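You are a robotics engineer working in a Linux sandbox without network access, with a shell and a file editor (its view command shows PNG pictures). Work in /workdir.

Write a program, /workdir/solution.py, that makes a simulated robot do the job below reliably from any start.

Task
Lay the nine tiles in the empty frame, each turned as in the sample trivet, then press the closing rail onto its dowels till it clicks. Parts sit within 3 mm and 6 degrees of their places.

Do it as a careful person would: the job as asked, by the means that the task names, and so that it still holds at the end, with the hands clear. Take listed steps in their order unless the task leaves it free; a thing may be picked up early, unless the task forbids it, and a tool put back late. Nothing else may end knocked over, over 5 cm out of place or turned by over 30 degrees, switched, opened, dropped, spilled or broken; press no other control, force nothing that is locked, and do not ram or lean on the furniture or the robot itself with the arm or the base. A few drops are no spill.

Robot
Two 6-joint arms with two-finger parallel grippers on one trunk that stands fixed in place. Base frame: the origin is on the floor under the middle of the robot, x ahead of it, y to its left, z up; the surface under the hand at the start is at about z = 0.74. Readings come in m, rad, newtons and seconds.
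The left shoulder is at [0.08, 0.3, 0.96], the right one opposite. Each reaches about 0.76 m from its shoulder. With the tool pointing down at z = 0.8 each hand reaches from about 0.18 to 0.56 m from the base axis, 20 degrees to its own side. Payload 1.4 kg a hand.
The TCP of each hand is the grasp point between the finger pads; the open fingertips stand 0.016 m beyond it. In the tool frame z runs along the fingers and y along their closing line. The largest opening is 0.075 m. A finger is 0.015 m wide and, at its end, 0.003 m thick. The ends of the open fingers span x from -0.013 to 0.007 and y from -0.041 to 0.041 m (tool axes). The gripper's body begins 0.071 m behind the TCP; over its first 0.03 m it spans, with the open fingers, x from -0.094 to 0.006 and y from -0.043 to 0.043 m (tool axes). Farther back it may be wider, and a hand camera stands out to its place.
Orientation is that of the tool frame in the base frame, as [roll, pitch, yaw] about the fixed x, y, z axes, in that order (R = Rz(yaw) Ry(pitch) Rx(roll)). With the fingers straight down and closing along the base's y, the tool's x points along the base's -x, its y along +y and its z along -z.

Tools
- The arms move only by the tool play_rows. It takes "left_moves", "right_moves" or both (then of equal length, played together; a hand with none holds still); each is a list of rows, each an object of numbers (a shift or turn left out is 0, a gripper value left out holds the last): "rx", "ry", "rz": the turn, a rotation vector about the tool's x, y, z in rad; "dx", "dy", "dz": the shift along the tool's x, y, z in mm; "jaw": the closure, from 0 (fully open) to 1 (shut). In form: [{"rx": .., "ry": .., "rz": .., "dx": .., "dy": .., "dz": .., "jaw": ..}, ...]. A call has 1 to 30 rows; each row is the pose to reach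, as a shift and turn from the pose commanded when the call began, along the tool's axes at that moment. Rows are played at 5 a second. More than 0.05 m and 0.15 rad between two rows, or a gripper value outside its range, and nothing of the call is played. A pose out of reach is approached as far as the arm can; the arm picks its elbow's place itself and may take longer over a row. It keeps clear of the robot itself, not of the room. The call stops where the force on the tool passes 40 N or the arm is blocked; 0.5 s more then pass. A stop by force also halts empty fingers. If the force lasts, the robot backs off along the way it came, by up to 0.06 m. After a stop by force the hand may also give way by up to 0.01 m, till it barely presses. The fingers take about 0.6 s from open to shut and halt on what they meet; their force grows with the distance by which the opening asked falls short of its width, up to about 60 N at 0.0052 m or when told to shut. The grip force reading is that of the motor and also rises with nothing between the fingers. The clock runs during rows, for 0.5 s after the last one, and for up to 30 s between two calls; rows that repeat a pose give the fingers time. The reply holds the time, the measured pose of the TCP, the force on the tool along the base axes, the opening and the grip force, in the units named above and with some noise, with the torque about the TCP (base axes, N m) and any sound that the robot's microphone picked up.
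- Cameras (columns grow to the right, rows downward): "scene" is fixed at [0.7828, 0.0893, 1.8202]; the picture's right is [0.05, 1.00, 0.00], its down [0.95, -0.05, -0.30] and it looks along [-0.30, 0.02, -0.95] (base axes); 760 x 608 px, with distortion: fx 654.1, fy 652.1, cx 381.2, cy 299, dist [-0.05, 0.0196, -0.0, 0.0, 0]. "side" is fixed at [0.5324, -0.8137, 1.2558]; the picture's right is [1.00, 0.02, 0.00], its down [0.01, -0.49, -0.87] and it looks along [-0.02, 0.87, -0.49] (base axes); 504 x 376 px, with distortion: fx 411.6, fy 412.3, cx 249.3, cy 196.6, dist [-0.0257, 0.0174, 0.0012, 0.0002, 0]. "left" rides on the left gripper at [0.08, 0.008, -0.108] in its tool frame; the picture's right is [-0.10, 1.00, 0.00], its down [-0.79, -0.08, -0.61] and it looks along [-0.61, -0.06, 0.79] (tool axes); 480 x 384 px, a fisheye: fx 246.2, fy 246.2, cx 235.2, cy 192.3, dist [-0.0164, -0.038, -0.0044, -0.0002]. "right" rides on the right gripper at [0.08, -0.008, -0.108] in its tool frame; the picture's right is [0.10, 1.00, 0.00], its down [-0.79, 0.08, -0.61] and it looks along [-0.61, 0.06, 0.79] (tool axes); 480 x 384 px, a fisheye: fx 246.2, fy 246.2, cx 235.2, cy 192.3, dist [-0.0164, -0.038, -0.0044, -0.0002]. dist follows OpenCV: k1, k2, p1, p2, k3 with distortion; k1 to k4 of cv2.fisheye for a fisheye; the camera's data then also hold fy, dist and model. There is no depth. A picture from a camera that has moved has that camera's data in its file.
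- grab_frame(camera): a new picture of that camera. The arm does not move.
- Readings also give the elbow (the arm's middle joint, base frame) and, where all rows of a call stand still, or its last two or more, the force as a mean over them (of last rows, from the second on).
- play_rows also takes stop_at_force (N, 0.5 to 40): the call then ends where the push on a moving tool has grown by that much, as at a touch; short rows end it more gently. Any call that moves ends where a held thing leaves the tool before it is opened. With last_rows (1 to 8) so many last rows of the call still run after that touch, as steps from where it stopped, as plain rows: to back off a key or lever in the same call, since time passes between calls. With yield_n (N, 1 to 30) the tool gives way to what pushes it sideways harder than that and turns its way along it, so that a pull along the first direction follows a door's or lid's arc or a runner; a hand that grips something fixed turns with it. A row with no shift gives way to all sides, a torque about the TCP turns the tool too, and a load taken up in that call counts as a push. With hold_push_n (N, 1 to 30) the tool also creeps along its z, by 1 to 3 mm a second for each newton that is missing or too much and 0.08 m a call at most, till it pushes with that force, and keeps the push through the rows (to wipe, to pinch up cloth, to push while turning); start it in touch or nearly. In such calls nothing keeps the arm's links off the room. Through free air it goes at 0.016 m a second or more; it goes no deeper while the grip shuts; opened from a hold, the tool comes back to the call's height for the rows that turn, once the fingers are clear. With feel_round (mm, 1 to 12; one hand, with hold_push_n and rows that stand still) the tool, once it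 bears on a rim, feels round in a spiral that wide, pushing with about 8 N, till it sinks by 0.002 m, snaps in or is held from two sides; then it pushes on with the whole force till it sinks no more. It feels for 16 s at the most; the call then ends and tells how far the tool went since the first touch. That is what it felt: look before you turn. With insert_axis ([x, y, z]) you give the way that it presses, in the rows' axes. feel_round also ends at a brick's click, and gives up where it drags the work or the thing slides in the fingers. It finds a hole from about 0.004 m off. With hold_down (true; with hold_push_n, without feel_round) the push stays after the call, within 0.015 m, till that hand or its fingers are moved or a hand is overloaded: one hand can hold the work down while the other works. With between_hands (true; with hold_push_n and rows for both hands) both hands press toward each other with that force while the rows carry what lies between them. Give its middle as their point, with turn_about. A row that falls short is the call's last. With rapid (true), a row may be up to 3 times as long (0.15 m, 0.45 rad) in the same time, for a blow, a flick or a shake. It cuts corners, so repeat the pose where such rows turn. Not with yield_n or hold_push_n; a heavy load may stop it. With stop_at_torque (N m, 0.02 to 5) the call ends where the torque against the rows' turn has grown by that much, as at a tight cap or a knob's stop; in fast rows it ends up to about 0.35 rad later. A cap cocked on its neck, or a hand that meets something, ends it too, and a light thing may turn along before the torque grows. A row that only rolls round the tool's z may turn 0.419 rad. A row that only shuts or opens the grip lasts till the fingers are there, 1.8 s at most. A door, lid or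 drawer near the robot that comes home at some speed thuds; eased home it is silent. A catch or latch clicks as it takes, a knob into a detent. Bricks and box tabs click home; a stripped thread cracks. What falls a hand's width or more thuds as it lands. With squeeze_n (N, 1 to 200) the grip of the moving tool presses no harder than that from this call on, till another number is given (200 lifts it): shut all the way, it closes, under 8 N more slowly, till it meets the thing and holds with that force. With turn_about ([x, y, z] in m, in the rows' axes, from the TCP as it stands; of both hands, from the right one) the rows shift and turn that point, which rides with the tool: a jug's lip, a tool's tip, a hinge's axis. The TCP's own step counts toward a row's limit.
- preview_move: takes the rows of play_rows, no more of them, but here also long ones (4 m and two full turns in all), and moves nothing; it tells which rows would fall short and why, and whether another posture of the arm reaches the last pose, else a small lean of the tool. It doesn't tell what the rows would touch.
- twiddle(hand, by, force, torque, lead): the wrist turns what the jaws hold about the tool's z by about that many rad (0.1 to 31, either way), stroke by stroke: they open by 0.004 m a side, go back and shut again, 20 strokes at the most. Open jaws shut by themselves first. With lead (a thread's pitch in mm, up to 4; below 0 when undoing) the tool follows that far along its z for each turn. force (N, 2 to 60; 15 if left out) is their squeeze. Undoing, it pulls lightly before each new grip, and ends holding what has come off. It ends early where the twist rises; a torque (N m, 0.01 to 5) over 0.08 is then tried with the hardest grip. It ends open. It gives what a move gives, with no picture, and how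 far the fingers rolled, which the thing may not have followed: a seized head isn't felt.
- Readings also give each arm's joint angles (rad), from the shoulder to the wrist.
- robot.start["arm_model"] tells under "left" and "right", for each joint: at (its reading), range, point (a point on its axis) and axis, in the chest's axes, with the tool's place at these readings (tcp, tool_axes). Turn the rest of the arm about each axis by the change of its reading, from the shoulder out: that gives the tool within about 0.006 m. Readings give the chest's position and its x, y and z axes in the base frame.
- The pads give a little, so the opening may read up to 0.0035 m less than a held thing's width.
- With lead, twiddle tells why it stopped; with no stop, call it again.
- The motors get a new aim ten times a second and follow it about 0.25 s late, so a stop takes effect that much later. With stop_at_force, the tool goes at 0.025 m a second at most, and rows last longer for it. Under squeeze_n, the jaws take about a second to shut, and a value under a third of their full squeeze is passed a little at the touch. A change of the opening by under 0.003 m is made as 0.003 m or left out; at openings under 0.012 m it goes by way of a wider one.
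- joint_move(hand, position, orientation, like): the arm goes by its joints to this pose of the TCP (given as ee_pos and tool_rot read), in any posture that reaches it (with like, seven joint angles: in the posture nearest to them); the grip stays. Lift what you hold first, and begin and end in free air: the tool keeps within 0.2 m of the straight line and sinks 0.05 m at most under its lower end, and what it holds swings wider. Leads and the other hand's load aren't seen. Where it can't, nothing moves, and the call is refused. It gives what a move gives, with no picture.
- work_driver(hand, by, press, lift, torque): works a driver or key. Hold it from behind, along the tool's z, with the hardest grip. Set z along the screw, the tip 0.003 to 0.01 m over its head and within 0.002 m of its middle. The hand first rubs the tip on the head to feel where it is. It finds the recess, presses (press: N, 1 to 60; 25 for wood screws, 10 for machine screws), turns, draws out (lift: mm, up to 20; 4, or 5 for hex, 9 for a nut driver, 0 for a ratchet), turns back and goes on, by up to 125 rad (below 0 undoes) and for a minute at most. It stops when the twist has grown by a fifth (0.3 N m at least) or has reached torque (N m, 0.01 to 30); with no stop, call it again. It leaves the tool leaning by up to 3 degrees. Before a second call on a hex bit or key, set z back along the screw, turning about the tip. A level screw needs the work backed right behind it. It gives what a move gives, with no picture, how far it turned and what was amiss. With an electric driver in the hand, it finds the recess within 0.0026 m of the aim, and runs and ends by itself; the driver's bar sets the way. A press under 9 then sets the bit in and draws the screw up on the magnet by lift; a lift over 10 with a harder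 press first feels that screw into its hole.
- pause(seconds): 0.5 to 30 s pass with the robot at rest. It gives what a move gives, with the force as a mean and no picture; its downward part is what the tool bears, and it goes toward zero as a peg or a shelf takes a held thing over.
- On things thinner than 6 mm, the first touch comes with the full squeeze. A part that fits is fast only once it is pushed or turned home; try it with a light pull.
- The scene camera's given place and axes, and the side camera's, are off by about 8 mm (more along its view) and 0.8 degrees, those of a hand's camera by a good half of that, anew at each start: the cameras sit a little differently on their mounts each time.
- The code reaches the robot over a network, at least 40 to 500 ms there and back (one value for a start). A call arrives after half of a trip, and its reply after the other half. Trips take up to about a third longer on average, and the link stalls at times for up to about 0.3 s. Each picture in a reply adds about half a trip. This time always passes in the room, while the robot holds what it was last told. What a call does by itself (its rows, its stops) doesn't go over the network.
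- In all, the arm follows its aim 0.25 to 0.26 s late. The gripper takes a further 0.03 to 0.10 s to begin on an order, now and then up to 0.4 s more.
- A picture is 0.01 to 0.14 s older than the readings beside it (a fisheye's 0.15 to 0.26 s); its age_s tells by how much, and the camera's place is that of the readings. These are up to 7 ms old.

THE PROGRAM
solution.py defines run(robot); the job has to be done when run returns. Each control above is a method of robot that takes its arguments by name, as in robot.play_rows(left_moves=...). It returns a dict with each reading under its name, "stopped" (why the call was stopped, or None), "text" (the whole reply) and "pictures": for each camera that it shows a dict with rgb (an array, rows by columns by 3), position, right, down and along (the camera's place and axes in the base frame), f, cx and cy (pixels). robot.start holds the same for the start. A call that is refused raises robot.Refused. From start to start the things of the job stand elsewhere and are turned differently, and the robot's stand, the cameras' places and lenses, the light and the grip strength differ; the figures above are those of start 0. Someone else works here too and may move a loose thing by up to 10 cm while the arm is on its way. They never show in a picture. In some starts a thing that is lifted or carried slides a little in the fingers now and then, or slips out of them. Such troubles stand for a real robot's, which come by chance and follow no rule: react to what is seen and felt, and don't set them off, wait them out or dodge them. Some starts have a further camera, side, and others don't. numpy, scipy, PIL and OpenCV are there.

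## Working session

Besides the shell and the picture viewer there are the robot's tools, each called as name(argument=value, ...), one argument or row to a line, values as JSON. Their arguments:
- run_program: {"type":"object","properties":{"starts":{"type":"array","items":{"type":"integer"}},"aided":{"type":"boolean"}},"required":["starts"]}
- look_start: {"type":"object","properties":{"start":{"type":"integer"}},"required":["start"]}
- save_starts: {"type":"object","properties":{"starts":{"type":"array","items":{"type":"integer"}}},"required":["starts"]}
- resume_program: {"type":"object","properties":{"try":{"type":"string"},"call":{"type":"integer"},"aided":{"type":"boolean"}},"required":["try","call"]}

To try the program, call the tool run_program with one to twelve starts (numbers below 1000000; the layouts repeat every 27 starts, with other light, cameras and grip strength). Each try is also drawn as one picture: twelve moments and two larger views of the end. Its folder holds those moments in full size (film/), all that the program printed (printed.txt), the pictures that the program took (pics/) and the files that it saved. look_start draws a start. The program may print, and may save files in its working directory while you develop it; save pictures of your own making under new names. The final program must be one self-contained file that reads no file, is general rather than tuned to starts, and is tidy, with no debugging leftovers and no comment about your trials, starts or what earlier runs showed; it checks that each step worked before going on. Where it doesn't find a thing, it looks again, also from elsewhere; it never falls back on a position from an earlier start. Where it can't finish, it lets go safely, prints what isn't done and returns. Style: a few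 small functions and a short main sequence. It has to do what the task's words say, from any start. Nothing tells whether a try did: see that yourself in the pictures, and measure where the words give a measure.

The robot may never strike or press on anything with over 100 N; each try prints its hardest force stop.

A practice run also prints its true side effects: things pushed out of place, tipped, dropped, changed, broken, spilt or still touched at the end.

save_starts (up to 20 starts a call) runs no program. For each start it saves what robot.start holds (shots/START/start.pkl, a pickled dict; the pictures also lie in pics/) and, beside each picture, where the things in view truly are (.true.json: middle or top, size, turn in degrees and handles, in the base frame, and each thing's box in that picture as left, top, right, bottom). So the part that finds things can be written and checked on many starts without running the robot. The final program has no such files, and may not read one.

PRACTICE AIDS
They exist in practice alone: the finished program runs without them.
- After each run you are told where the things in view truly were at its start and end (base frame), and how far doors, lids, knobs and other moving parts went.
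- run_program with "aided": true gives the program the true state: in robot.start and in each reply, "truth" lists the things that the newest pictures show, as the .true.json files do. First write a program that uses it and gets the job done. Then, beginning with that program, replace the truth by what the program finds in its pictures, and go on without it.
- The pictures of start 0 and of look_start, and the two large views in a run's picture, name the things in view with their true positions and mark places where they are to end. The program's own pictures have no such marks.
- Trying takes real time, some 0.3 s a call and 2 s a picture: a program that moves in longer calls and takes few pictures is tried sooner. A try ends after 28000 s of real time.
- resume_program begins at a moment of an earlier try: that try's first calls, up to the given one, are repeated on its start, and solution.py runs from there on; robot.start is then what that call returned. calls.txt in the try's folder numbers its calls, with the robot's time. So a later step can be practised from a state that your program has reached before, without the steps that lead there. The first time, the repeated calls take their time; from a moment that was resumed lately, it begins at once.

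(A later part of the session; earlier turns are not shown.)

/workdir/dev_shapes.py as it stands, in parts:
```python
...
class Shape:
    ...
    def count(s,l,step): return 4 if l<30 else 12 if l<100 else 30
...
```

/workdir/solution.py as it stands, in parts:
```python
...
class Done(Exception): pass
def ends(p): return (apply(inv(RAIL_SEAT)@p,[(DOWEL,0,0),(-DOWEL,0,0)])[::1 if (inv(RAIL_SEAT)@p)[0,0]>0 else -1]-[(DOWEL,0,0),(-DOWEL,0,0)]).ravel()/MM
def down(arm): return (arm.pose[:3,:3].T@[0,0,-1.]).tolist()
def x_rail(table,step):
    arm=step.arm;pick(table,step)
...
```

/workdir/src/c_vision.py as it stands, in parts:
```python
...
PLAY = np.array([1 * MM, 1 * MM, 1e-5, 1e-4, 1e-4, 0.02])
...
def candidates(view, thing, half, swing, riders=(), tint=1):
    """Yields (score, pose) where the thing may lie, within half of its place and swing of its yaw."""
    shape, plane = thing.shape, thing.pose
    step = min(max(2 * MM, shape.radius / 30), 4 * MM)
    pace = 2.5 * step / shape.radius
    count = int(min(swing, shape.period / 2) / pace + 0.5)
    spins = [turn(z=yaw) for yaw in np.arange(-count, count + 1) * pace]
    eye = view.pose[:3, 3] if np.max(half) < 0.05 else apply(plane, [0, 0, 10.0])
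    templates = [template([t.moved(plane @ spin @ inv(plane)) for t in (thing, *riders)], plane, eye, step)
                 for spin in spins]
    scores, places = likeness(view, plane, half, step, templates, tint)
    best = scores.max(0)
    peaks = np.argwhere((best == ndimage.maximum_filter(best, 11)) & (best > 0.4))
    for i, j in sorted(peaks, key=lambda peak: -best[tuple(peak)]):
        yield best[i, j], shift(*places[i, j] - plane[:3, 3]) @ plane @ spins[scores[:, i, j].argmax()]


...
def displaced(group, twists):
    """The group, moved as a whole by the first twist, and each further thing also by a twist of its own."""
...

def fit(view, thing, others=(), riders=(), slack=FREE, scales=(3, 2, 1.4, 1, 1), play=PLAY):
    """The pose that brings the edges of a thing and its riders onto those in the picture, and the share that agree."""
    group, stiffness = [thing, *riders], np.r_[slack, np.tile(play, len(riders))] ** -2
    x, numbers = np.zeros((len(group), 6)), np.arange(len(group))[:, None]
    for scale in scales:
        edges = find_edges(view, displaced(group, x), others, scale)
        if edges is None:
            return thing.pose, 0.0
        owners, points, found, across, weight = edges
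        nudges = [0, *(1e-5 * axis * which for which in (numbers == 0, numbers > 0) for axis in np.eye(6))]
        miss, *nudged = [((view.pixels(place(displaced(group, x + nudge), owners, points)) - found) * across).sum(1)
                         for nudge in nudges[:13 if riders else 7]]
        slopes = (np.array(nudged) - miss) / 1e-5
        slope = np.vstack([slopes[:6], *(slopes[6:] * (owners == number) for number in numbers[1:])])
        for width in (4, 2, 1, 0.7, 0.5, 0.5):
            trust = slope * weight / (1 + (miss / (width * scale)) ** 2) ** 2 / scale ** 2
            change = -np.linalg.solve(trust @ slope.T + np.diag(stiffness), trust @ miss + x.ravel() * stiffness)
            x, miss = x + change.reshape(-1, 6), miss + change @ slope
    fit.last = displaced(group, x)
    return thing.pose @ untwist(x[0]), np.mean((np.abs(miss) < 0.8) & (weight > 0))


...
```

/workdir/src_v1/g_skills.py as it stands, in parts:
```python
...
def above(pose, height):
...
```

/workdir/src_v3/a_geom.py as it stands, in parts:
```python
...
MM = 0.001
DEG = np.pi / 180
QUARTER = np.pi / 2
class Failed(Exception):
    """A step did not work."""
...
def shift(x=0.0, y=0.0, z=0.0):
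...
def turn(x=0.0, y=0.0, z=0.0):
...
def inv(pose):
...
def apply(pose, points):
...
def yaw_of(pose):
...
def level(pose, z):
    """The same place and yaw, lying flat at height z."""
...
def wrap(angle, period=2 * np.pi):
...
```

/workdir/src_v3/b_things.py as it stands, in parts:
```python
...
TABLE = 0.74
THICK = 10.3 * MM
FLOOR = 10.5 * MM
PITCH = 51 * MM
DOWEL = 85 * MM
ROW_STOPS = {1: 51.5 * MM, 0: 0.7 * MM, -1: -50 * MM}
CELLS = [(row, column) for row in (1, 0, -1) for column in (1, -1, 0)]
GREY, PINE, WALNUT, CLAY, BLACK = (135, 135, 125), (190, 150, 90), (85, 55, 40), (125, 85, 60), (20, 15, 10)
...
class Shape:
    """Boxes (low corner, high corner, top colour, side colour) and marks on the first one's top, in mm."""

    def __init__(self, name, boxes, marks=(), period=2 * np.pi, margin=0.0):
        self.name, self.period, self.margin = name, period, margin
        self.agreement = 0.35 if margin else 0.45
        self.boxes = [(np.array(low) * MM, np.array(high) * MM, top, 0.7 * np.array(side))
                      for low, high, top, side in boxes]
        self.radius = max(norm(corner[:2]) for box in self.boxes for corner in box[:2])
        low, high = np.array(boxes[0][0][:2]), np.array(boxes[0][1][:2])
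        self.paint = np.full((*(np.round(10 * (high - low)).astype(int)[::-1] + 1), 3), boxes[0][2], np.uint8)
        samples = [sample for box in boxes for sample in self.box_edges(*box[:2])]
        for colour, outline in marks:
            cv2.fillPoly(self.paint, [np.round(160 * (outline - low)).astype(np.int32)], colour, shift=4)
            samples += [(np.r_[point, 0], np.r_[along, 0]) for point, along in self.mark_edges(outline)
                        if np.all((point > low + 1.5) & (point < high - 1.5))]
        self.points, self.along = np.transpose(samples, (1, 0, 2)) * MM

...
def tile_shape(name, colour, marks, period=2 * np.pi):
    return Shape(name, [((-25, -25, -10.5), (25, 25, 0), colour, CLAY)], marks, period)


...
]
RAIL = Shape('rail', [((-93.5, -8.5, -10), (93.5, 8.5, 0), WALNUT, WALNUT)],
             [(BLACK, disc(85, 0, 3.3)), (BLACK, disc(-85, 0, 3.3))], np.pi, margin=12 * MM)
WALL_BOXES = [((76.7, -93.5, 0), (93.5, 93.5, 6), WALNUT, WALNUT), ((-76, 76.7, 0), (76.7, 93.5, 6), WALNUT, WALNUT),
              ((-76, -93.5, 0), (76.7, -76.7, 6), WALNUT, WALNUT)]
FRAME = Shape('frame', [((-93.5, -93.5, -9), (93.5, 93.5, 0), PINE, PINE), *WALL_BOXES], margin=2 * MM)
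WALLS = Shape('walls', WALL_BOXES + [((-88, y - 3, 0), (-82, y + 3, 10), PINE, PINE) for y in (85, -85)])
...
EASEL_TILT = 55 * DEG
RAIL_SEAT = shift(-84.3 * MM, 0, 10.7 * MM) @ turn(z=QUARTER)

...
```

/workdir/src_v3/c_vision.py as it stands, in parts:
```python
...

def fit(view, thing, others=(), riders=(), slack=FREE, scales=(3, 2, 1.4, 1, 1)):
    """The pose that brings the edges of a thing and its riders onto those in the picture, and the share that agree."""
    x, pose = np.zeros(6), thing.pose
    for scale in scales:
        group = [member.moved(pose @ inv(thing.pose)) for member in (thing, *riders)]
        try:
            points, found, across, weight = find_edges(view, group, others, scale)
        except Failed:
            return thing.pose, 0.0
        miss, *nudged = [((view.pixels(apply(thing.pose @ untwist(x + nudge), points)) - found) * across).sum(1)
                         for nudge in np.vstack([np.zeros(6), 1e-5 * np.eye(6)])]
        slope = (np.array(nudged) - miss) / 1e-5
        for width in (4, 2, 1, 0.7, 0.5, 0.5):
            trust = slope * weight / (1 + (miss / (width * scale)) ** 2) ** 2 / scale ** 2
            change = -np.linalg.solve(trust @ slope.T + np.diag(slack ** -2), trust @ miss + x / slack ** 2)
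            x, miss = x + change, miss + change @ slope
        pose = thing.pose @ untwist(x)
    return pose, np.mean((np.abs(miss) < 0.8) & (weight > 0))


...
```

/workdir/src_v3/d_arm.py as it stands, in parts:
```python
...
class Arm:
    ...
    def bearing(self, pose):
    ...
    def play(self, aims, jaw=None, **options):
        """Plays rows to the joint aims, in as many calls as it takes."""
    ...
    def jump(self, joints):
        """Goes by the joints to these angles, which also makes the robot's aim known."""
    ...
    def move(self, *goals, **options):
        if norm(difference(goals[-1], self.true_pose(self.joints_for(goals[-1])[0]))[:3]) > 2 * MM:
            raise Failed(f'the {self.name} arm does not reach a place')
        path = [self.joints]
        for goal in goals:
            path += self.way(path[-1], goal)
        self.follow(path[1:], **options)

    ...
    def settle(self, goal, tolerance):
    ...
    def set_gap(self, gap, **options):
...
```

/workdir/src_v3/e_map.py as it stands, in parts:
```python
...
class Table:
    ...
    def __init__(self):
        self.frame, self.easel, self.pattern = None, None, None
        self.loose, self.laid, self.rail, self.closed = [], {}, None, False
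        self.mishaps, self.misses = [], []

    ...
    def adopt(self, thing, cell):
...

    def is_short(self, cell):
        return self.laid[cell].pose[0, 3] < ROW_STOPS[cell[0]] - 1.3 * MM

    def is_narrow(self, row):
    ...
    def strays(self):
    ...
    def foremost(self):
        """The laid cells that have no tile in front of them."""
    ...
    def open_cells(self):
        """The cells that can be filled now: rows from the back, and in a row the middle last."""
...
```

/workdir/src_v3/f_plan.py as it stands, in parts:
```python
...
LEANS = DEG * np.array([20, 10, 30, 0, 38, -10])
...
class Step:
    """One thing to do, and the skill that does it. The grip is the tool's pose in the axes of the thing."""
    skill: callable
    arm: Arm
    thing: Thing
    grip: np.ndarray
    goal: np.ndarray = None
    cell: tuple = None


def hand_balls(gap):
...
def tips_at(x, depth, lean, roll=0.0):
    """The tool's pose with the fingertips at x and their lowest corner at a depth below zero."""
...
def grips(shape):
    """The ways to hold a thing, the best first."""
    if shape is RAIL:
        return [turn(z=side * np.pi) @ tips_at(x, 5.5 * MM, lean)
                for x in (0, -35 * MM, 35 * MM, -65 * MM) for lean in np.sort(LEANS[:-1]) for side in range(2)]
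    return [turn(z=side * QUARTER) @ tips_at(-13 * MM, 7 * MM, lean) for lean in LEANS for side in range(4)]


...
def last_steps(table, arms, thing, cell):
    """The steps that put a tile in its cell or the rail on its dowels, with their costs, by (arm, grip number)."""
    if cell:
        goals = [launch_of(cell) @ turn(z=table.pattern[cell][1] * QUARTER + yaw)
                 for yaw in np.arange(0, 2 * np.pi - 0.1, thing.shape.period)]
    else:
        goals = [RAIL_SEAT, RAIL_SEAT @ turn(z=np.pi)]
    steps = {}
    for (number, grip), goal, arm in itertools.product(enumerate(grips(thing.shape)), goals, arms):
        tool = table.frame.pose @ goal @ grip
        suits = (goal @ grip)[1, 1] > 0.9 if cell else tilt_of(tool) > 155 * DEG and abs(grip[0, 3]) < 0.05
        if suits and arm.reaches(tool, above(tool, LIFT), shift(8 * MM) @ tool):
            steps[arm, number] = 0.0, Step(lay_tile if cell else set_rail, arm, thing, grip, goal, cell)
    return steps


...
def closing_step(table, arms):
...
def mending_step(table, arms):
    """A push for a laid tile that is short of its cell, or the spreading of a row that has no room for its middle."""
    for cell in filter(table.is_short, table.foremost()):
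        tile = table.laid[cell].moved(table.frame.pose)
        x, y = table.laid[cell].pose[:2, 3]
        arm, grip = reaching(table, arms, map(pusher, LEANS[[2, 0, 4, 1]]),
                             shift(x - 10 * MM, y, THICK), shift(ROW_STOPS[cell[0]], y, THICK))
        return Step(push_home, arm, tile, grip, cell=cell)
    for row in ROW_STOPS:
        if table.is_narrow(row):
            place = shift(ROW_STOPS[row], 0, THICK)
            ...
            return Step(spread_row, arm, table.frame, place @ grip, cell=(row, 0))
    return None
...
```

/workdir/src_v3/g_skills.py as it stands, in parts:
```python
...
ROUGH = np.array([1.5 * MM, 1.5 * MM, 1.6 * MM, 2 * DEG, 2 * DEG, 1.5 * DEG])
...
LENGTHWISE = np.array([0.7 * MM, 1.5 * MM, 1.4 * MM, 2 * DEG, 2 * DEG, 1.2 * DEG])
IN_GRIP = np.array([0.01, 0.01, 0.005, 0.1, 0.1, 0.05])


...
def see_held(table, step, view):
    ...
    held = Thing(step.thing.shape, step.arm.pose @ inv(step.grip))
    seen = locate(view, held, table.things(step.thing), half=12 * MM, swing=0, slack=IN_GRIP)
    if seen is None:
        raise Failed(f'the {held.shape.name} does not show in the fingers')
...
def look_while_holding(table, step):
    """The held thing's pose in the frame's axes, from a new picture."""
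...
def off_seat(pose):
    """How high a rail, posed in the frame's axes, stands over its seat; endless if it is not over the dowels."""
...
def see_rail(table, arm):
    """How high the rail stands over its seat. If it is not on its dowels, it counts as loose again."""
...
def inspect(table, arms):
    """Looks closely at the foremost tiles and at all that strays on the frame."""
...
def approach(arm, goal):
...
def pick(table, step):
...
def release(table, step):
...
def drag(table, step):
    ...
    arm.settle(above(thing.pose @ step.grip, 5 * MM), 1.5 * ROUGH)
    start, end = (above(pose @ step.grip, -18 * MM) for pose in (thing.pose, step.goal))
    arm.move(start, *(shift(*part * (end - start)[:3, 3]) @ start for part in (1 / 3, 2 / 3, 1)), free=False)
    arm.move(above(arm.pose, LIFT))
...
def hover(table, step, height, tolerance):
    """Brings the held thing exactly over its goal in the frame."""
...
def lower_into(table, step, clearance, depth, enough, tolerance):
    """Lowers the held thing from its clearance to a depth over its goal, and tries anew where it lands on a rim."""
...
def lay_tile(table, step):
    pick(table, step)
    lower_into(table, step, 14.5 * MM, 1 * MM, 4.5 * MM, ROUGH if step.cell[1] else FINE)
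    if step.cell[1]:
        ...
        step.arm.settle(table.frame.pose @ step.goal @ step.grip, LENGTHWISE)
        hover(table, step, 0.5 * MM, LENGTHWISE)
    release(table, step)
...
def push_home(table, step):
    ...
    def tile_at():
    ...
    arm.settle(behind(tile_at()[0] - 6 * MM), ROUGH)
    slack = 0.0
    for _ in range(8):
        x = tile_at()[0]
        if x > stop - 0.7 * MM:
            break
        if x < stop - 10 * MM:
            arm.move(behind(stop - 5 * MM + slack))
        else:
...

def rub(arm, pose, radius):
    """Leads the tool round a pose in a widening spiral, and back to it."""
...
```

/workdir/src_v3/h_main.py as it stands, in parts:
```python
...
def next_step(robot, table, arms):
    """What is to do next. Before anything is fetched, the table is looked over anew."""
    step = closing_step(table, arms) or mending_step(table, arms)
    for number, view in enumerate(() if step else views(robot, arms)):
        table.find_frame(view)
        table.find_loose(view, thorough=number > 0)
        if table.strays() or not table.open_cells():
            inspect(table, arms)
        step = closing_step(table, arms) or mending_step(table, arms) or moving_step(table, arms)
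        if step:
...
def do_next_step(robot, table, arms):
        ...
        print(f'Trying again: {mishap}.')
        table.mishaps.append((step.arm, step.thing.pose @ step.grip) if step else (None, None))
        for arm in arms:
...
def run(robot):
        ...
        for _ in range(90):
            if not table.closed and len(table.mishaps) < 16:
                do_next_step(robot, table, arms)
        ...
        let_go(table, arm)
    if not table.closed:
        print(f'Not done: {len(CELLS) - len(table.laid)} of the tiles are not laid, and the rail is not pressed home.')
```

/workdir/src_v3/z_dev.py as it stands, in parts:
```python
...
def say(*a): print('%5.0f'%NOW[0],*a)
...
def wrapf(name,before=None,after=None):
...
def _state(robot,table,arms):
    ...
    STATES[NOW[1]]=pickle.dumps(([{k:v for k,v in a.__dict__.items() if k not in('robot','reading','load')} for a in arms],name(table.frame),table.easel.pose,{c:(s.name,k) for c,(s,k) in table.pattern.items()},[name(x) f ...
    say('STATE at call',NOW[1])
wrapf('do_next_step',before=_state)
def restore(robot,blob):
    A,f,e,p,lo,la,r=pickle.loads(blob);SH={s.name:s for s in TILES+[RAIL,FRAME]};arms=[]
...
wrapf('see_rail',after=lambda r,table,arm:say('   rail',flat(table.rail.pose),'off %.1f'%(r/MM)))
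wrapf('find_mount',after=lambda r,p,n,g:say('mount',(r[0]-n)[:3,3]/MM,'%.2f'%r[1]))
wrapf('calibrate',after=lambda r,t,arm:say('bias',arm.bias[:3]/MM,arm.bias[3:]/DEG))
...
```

```bash
cd /workdir; python3 - <<'E'
def sub(p,*pairs):
    s=open(p).read()
    for a,b in pairs:
        assert s.count(a)==1,(p,a,s.count(a))
        s=s.replace(a,b)
    open(p,'w').write(s)
sub('src/b_things.py',
 ("THICK = 10.3 * MM\nFLOOR = 10.5 * MM","THICK = 11 * MM\nFLOOR = 10 * MM"),
 ("{1: 51.5 * MM, 0: 0.7 * MM, -1: -50 * MM}","{1: 51.2 * MM, 0: 0.8 * MM, -1: -49.3 * MM}"),
 ("period=2 * np.pi, margin=0.0):\n        self.name, self.period, self.margin = name, period, margin\n        self.agreement = 0.35 if margin else 0.45\n",
  "period=2 * np.pi, margin=0.0, agreement=0.45):\n        self.name, self.period, self.margin, self.agreement = name, period, margin, agreement\n"),
 ("(-25, -25, -10.5)","(-25, -25, -11)"),
 ("(-93.5, -8.5, -10)","(-93.5, -8.5, -11)"),
 ("np.pi, margin=12 * MM)","np.pi, margin=12 * MM, agreement=0.35)"),
 ("""WALL_BOXES = [((76.7, -93.5, 0), (93.5, 93.5, 6), WALNUT, WALNUT), ((-76, 76.7, 0), (76.7, 93.5, 6), WALNUT, WALNUT),
              ((-76, -93.5, 0), (76.7, -76.7, 6), WALNUT, WALNUT)]
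FRAME = Shape('frame', [((-93.5, -93.5, -9), (93.5, 93.5, 0), PINE, PINE), *WALL_BOXES], margin=2 * MM)""",
 """WALL_BOXES = [((76.5, -93.8, 0), (93.8, 93.8, 6), WALNUT, WALNUT), ((-76, 76.5, 0), (76.5, 93.8, 6), WALNUT, WALNUT),
              ((-76, -93.8, 0), (76.5, -76.5, 6), WALNUT, WALNUT)]
FRAME = Shape('frame', [((-93.8, -93.8, -8), (93.8, 93.8, 0), PINE, PINE), *WALL_BOXES], margin=2 * MM, agreement=0.6)"""),
 ("shift(-84.3 * MM, 0, 10.7 * MM)","shift(-DOWEL, 0, THICK)"))
sub('src/c_vision.py',
 ("if np.max(half) < 0.05 else","if np.max(half) < 0.2 else"),
 ("scales=(3, 2, 1.4, 1, 1), play=PLAY):","scales=(3, 2, 1.4, 1, 1)):"),
 ("np.tile(play, len(riders))","np.tile(PLAY, len(riders))"),
 ("    fit.last = displaced(group, x)\n",""))
sub('src/d_arm.py',
 ("[0]))[:3]) > 2 * MM:","[0]))[:3]) > 6 * MM:"))
sub('src/e_map.py',
 ("self.loose, self.laid, self.rail, self.closed = [], {}, None, False\n        self.mishaps, self.misses = [], []",
  "self.loose, self.laid, self.rail = [], {}, None\n        self.clicked, self.closed, self.disturbed = False, False, False\n        self.mishaps, self.misses, self.pushes = [], [], []"),
 ("""    def is_short(self, cell):
        return self.laid[cell].pose[0, 3] < ROW_STOPS[cell[0]] - 1.3 * MM
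""","""    def shortfall(self, cell):
        \"\"\"How far a laid tile's nearest corner sticks out in front of its row.\"\"\"
        pose = self.laid[cell].pose
        return ROW_STOPS[cell[0]] - pose[0, 3] + 25 * MM * max(0, abs(wrap(yaw_of(pose), QUARTER)) - 0.5 * DEG)

    def is_short(self, cell):
        return self.shortfall(cell) > 1.2 * MM and self.pushes.count(cell) < 5
"""))
sub('src/f_plan.py',
 ("""        return [turn(z=side * np.pi) @ tips_at(x, 5.5 * MM, lean)
                for x in (0, -35 * MM, 35 * MM, -65 * MM) for lean in np.sort(LEANS[:-1]) for side in range(2)]""",
  """        return [turn(z=side * np.pi) @ tips_at(x * MM, depth * MM, lean) for lean in np.sort(LEANS[:-1])
                for x, depth in ((0, 5.5), (-35, 6), (35, 6), (-65, 6), (0, 3.2)) for side in range(2)]"""),
 ("abs(grip[0, 3]) < 0.05","abs(grip[0, 3]) < 0.02"),
 ("    cell: tuple = None\n","    cell: tuple = None\n    rested: bool = False\n"),
 ("""    for cell in filter(table.is_short, table.foremost()):""","""    if table.strays():
        return None
    for cell in filter(table.is_short, table.foremost()):"""))
s=open('src/g_skills.py').read()
a=s.index('def rub(');
s=s[:a]+'''def rest_on_tiles(table, step):
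    """Rests the held rail on the tiles, which levels it in the fingers and tells how deep they hold it."""
    arm, rest = step.arm, shift(18 * MM, 0, THICK) @ step.goal
    arm.move(above(table.frame.pose @ rest @ step.grip, 12 * MM))
    look_while_holding(table, step)
    arm.move(above(table.frame.pose @ rest @ step.grip, -4 * MM), free=False)
    seen = look_while_holding(table, step)
    step.grip, step.rested = inv(table.frame.pose @ level(seen, rest[2, 3])) @ arm.pose, True
    arm.move(above(table.frame.pose @ rest @ step.grip, 8 * MM))


def set_rail(table, step):
    """Dabs the rail down over the dowels till both holes take them."""
    arm = step.arm
    pick(table, step)
    outward = np.array([np.cos(arm.bearing(table.frame.pose @ step.goal)), np.sin(arm.bearing(table.frame.pose @ step.goal))])
    seat = step.goal
    for number in range(16):
        if number % 4 == 0:
            step.rested = False
            rest_on_tiles(table, step)
        step.goal = inv(table.frame.pose) @ shift(*-0.8 * MM * outward) @ table.frame.pose @ seat
        hover(table, step, 15 * MM, OVER_DOWELS)
        goal = above(table.frame.pose @ step.goal, 3.5 * MM) @ step.grip
        arm.move(goal, free=False)
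        if off_seat(look_while_holding(table, step)) < 8 * MM:
            release(table, step)
            step.thing.pose = above(table.frame.pose @ seat, 2 * MM)
            table.adopt(step.thing, None)
            return
        arm.move(above(goal, 14 * MM))
    raise Failed('the rail does not go onto its dowels')


def press_rail(table, step):
    """Presses on the rail with open fingers, harder each time, till it clicks."""
    arm = step.arm
    arm.set_gap(60 * MM)
    approach(arm, above(table.frame.pose @ step.grip, 35 * MM))
    see_rail(table, arm)
    for force in (21, 26, 30):
        arm.settle(above(table.frame.pose @ step.grip, 10 * MM), ROUGH)
        start = arm.joints
        arm.play([arm.aim] * 28, hold_push_n=force)
        table.clicked |= any(sound in arm.reading['text'] for sound in ('snap', 'click'))
        arm.jump(start)
        arm.move(above(table.frame.pose @ step.grip, 35 * MM))
        if see_rail(table, arm) < 3 * MM and table.clicked:
            table.closed = True
            return
    raise Failed('the rail does not click home')
'''
open('src/g_skills.py','w').write(s)
sub('src/g_skills.py',
 ("IN_GRIP = np.array([0.01, 0.01, 0.005, 0.1, 0.1, 0.05])\n","OVER_DOWELS = np.array([0.7 * MM, 0.7 * MM, 1.5 * MM, 0.7 * DEG, 1.5 * DEG, 0.35 * DEG])\nIN_GRIP = np.array([0.01, 0.01, 0.005, 0.1, 0.1, 0.05])\nAT_KNOWN_DEPTH = np.array([0.005, 0.002, 1e-5, 1e-4, 0.05, 0.03])\n"),
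 ("swing=0, slack=IN_GRIP)","swing=0,\n                  slack=AT_KNOWN_DEPTH if step.rested else IN_GRIP)"),
 ("lower_into(table, step, 14.5 * MM, 1 * MM, 4.5 * MM,","lower_into(table, step, 14 * MM, 0.4 * MM, 4 * MM,"),
 ("hover(table, step, 0.5 * MM, LENGTHWISE)","hover(table, step, 0, LENGTHWISE)"),
 ("    start, end = (above(pose @ step.grip, -18 * MM) for pose in (thing.pose, step.goal))\n",
  "    press = shift(*apply(turn(z=arm.bearing(thing.pose)), (-8 * MM, 0, -18 * MM)))\n    start, end = (press @ pose @ step.grip for pose in (thing.pose, step.goal))\n"),
 ("""    slack = 0.0
    for _ in range(8):
        x = tile_at()[0]
        if x > stop - 0.7 * MM:
            break
""","""    slack = 0.0
    table.pushes.append(step.cell)
    for number in range(8):
        x = tile_at()[0]
        if table.shortfall(step.cell) < (0.6 if number else 0) * MM:
            break
"""))
sub('src/h_main.py',
 ("""    step = closing_step(table, arms) or mending_step(table, arms)
    for number""","""    step = None if table.disturbed else closing_step(table, arms) or mending_step(table, arms)
    for number"""),
 ("        if table.strays() or not table.open_cells():\n            inspect(table, arms)\n",
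  "        if table.strays() or not table.open_cells() or table.disturbed and table.laid:\n            inspect(table, arms)\n        table.disturbed = False\n"),
 ("        table.mishaps.append(","        table.disturbed = True\n        table.mishaps.append("))
E
sed -n '/^def push_home/,/^def spread_row/p' src/g_skills.py
```

```text
def push_home(table, step):
    """Pushes a laid tile with two fingertips toward the back wall, till it is in line with its row."""
    arm, stop = step.arm, ROW_STOPS[step.cell[0]]

    def tile_at():
        return table.laid[step.cell].pose[:3, 3]

    def behind(x):
        return table.frame.pose @ shift(x, tile_at()[1], THICK) @ step.grip

    def pushed_to():
        return (inv(table.frame.pose) @ arm.pose @ inv(step.grip))[0, 3]

    arm.set_gap(24 * MM)
    approach(arm, above(behind(tile_at()[0] - 9 * MM), 18 * MM))
    see_laid(table, arm, step.cell)
    arm.settle(above(behind(tile_at()[0] - 7 * MM), 10 * MM), ROUGH)
    arm.settle(behind(tile_at()[0] - 6 * MM), ROUGH)
    slack = 0.0
    table.pushes.append(step.cell)
    for number in range(8):
        x = tile_at()[0]
        if table.shortfall(step.cell) < (0.6 if number else 0) * MM:
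            break
        if x < stop - 10 * MM:
            arm.move(behind(stop - 5 * MM + slack))
        else:
            arm.nudge(behind(stop + slack), LENGTHWISE)
        tile_at()[0] = max(x, pushed_to() - slack)
        see_laid(table, arm, step.cell)
        if tile_at()[0] > x + 1.5 * MM or pushed_to() - tile_at()[0] > slack:
            slack = pushed_to() - tile_at()[0]
    arm.move(shift(-8 * MM, 0, 4 * MM) @ arm.pose, shift(-10 * MM, 0, LIFT) @ arm.pose)
    see_laid(table, arm, step.cell)


def spread_row(table, step):
```

```bash
cd /workdir; python3 - <<'E'
def sub(p,*pairs):
    s=open(p).read()
    for a,b in pairs:
        assert s.count(a)==1,(p,a,s.count(a))
        s=s.replace(a,b)
    open(p,'w').write(s)
open('sub.py','w').write('''def sub(p,*pairs):
    p='/workdir/src/'+p;s=open(p).read()
    for a,b in pairs:
        assert s.count(a)==1,(p,a,s.count(a))
        s=s.replace(a,b)
    open(p,'w').write(s)
''')
sub('src/b_things.py',("{1: 51.2 * MM,","{1: 51 * MM,"))
sub('src/h_main.py',("            if not table.closed and len(table.mishaps) < 16:","            if not table.clicked and len(table.mishaps) < 16:"),
 ("    if not table.closed:\n        print(f'Not done: {len(CELLS) - len(table.laid)} of the tiles are not laid, and the rail is not pressed home.')",
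  "    if not table.closed:\n        print(f'Not done: {len(CELLS) - len(table.laid)} of the tiles are not laid, and the rail is not seen to be home.')"))
sub('src/z_dev.py',
 ("    say('STATE at call',NOW[1])\n","    say('STATE at call',NOW[1])\n    if NOW[0]>1500: raise Failed('dev time limit')\n"),
 ("wrapf('find_mount'","def ends(p): return (apply(inv(RAIL_SEAT)@p,[(DOWEL,0,0),(-DOWEL,0,0)])[::1 if (inv(RAIL_SEAT)@p)[0,0]>0 else -1]-[(DOWEL,0,0),(-DOWEL,0,0)]).ravel()/MM\nwrapf('off_seat',after=lambda r,p:say('   SEAT',ends(p),'%.1f'%(r/MM)))\nwrapf('find_mount'"))
E
sed -i 's/^    fit.last.*$//' t15.py; ./build.sh solution.py src/z_dev.py; python3 -c "import ast;ast.parse(open('solution.py').read())"; cat t9.py | head -40; cat t8.py | head -30
```

```text
exec(open('u3.py').read().split("if __name__")[0])
for s in map(int,sys.argv[1:]) if sys.argv[1:] else range(27):
    st,arms,tb=setup(s)
    out=[];t0=time.time()
    for i in range(45):
        step=closing_step(tb,arms) or mending_step(tb,arms) or moving_step(tb,arms)
        if not isinstance(step,Step):
            out.append('STUCK '+str([(x.shape.name[0],(x.pose[:2,3]*1e3).round()) for x in tb.loose])+str(tb.open_cells()));break
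        k=step.skill.__name__
        out.append(step.arm.name[0]+dict(lay_tile='*',set_rail='=',put_down='',drag='D',push_home='p',spread_row='s',press_rail='P')[k]+'%.0f'%((180-tilt_of(step.grip)/DEG)/10))
        if k=='press_rail': break
        if k in('lay_tile','set_rail'):
            step.thing.pose=tb.frame.pose@shift(5*MM*(k=='lay_tile'))@step.goal;tb.adopt(step.thing,step.cell)
        elif k=="push_home": tb.laid[step.cell].pose[0,3]=ROW_STOPS[step.cell[0]]
        elif k=='spread_row':
            for c in(1,-1): tb.laid[step.cell[0],c].pose[1,3]=c*.0515
        else:
            if k=='drag': out.append(str((step.thing.pose[:2,3]/MM).round())+str((step.goal[:2,3]/MM).round()))
            step.thing.pose=step.goal
    print(s,len(out),' '.join(out),'%.0fs'%(time.time()-t0),flush=True)
exec(open('u1.py').read())
ims=[]
def test(s,c):
    v=View(c,camera_pose(c));T=truth_of(s)
    t=time.time();tb=Table();tb.find_frame(v);tb.find_sample(v)
    tb.find_loose(v)
    bad=[th.shape.name for th in tb.loose if not [t for t in T if th.shape.name in t['name'] and norm(np.array(t['centre'][:2])-th.pose[:2,3])<.05]]
    ex=[len(tb.sightings(v,RAIL))]
    print(s,''.join(a.name[0]+str(b) for a,b in tb.pattern.values()),flat(tb.frame.pose),[tb.missing(x) for x in TILES+[RAIL]],bad,ex,'%.1f'%(time.time()-t),flush=True)
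    return overlay(v,tb.things(),1)
for s in range(27):
    st=pickle.load(open(f'shots/{s}/start.pkl','rb'));im=test(s,st['pictures']['scene'])
    if s in (0,12,20,23): ims.append(im)
    if s in (2,9): test(s,load('015_start%d'%s)[2][0])
sheet(ims,2)
```

```bash
cd /workdir; (timeout 500 python3 t8.py > /tmp/o1 2>&1 &); timeout 560 python3 t9.py 0 4 7 8 9 10 11 12 14 15 16 21 2>&1 | cut -c1-260; cat /tmp/o1 | cut -c1-140
```

```text
0 23 l*2 r2 l*2 ls2 r2 l*2 lp3 r*2 l1 l2 l*2 ls2 l*2 lp3 l*2 l*2 ls2 lD4 [701. 374.][571. 374.] l*2 lp3 r=1 lP0 13s
4 19 r*2 l*4 rs2 r*3 rp3 r*2 l1 l*3 rs2 l*2 rp3 l*2 l*2 rs2 r3 l*2 rp3 r=0 rP0 7s
7 20 r*2 r*3 rs2 r2 r*1 rp3 r*4 r*2 rs2 r*2 rp3 r3 r*1 l3 r*0 rs2 r*2 rp3 r=0 rP0 11s
8 20 l*2 r2 r*2 rs3 l2 r*2 rp3 r*3 r*2 rs2 l*4 rp3 l*2 l2 r*2 rs2 r*2 rp3 r=0 rP0 12s
9 19 l*3 r*2 rs2 l*3 rp3 r*3 l2 r*1 rs2 l*4 rp3 l*2 r1 r*2 rs2 r*2 rp3 r=0 rP0 10s
10 21 r*3 l2 r*2 rs2 r*2 rp3 r*2 r3 r*0 rs2 r*4 rp3 r*2 rD4 [654.  54.][532.  98.] l*2 rs2 l*3 rp3 r=0 rP0 12s
11 18 r*4 r*3 rs3 r*2 rp3 r*4 l*3 rs2 l*4 rp3 r*2 r*3 rs2 l2 r*2 rp3 r=0 rP0 5s
12 18 r*3 r*2 rs3 r*2 rp3 l*4 l*2 rs2 l*3 rp3 r*2 l4 r*2 rs2 r*2 rp3 r=0 rP0 5s
14 26 r*3 r2 r*3 rs3 r*2 rp3 l*3 r3 r2 r*2 rs2 r*2 rp3 l2 r*2 rD4 [ 719. -259.][ 597. -303.] r2 r*2 rs2 rD4 [680. -16.][580.  68.] l*3 rp3 r=0 rP0 18s
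15 19 r*2 l*2 ls2 l*2 lp3 r*3 r*1 ls2 r*2 lp3 l*2 l4 l*1 ls2 l2 r*2 lp3 r=2 lP0 8s
16 21 r*2 l*3 rs2 r*1 rp3 l*2 r*2 rs2 l*3 rp3 r*3 lD3 [672. 157.][572. 241.] l2 r*2 rs2 l2 r*1 rp3 r=0 rP0 10s
21 24 l1 l*2 r2 l*2 ls2 r*3 lp3 l*2 r*3 ls2 l*2 lp3 l*2 lD4 [728. 277.][598. 277.] l2 l*2 ls2 l*2 lp3 rD2 [ 680. -173.][ 550. -173.] r=1 lP0 16s
0 b0b3y3y0y2g0b1b2y1 (500.3 50.2 750.0 y-0.1 t0.0) [0, 1, 0, 0] [] [1] 4.3
1 b0b3y3y0y2g0b1b2y1 (498.7 -162.5 750.0 y-0.7 t0.0) [0, 0, 0, 0] [] [1] 4.4
2 b0b3y3y0y2g0b1b2y1 (477.3 -49.1 750.0 y-0.3 t0.0) [0, 0, 0, 1] [] [0] 4.2
2 b0b3y3y0y2g0b1b2y1 (477.3 -49.0 750.0 y-0.3 t0.0) [0, 0, 0, 0] [] [1] 4.1
3 b0b3y3y0y2g0b1b2y1 (461.7 -51.3 750.0 y-0.1 t0.0) [0, 0, 0, 0] [] [1] 4.1
4 b0b3y3y0y2g0b1b2y1 (495.4 -46.4 750.0 y-0.8 t0.0) [0, 1, 0, 0] [] [1] 4.2
5 b0b3y3y0y2g0b1b2y1 (502.4 -87.9 750.0 y1.0 t0.0) [0, 0, 0, 0] [] [1] 4.2
6 b0b3y3y0y2g0b1b2y1 (476.3 -51.9 750.0 y0.3 t0.0) [0, 2, 0, 0] [] [1] 3.9
7 b0b3y3y0y2g0b1b2y1 (499.4 -158.8 750.0 y-0.0 t0.0) [0, 0, 0, 0] [] [1] 4.1
8 b0b3y3y0y2g0b1b2y1 (461.6 4.7 750.0 y-0.3 t0.0) [0, 0, 0, 0] [] [1] 4.1
9 b0b3y3y0y2g0b1b2y1 (482.1 -72.0 750.0 y1.2 t0.0) [0, 0, 0, 0] [] [1] 4.1
9 b0b3y3y0y2g0b1b2y1 (482.1 -71.7 750.0 y1.2 t0.0) [0, 0, 0, 0] [] [1] 4.1
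10 b0b3y3y0y2g0b1b2y1 (477.7 -153.0 750.0 y-0.4 t0.0) [0, 0, 0, 0] [] [1] 4.1
11 b0b3y3y0y2g0b1b2y1 (522.3 -107.7 750.0 y0.7 t0.0) [0, 0, 0, 0] [] [1] 4.1
12 b0b3y3y0y2g0b1b2y1 (536.0 -52.3 750.0 y0.9 t0.0) [1, 2, 0, 0] [] [1] 4.2
13 b0b3y3y0y2g0b1b2y1 (478.9 -49.9 750.0 y0.2 t0.0) [1, 1, 0, 0] [] [1] 4.2
14 b0b3y3y0y2g0b1b2y1 (537.4 -107.7 750.0 y0.5 t0.0) [0, 0, 0, 0] [] [1] 4.3
15 b0b3y3y0y2g0b1b2y1 (473.4 48.5 750.0 y-0.0 t0.0) [0, 0, 0, 0] [] [1] 4.4
16 b0b3y3y0y2g0b1b2y1 (491.6 -98.9 750.0 y0.8 t0.0) [0, 0, 0, 0] [] [1] 4.1
17 b0b3y3y0y2g0b1b2y1 (481.8 2.8 750.0 y0.0 t0.0) [0, 0, 0, 0] [] [1] 4.0
18 b0b3y3y0y2g0b1b2y1 (477.6 47.7 750.0 y-0.1 t0.0) [0, 0, 0, 0] [] [1] 4.2
19 b0b3y3y0y2g0b1b2y1 (515.8 -68.0 750.0 y-0.2 t0.0) [0, 0, 0, 0] [] [1] 4.4
20 b0b3y3y0y2g0b1b2y1 (471.9 37.8 750.0 y0.8 t0.0) [1, 0, 0, 0] [] [1] 4.6
21 b0b3y3y0y2g0b1b2y1 (479.6 39.6 750.0 y-0.3 t0.0) [0, 0, 0, 0] [] [1] 4.7
22 b0b3y3y0y2g0b1b2y1 (472.7 50.8 750.0 y-0.8 t0.0) [1, 1, 0, 0] [] [1] 4.3
23 b0b3y3y0y2g0b1b2y1 (521.7 -175.8 750.0 y0.5 t0.0) [0, 0, 0, 0] [] [1] 4.6
24 b0b3y3y0y2g0b1b2y1 (477.8 -44.0 750.0 y1.4 t0.0) [0, 0, 0, 0] [] [1] 5.1
25 b0b3y3y0y2g0b1b2y1 (487.5 -46.0 750.0 y-0.8 t0.0) [0, 0, 0, 0] [] [1] 4.7
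26 b0b3y3y0y2g0b1b2y1 (476.8 -105.7 750.0 y-0.0 t0.0) [0, 0, 0, 1] [] [0] 4.9
```

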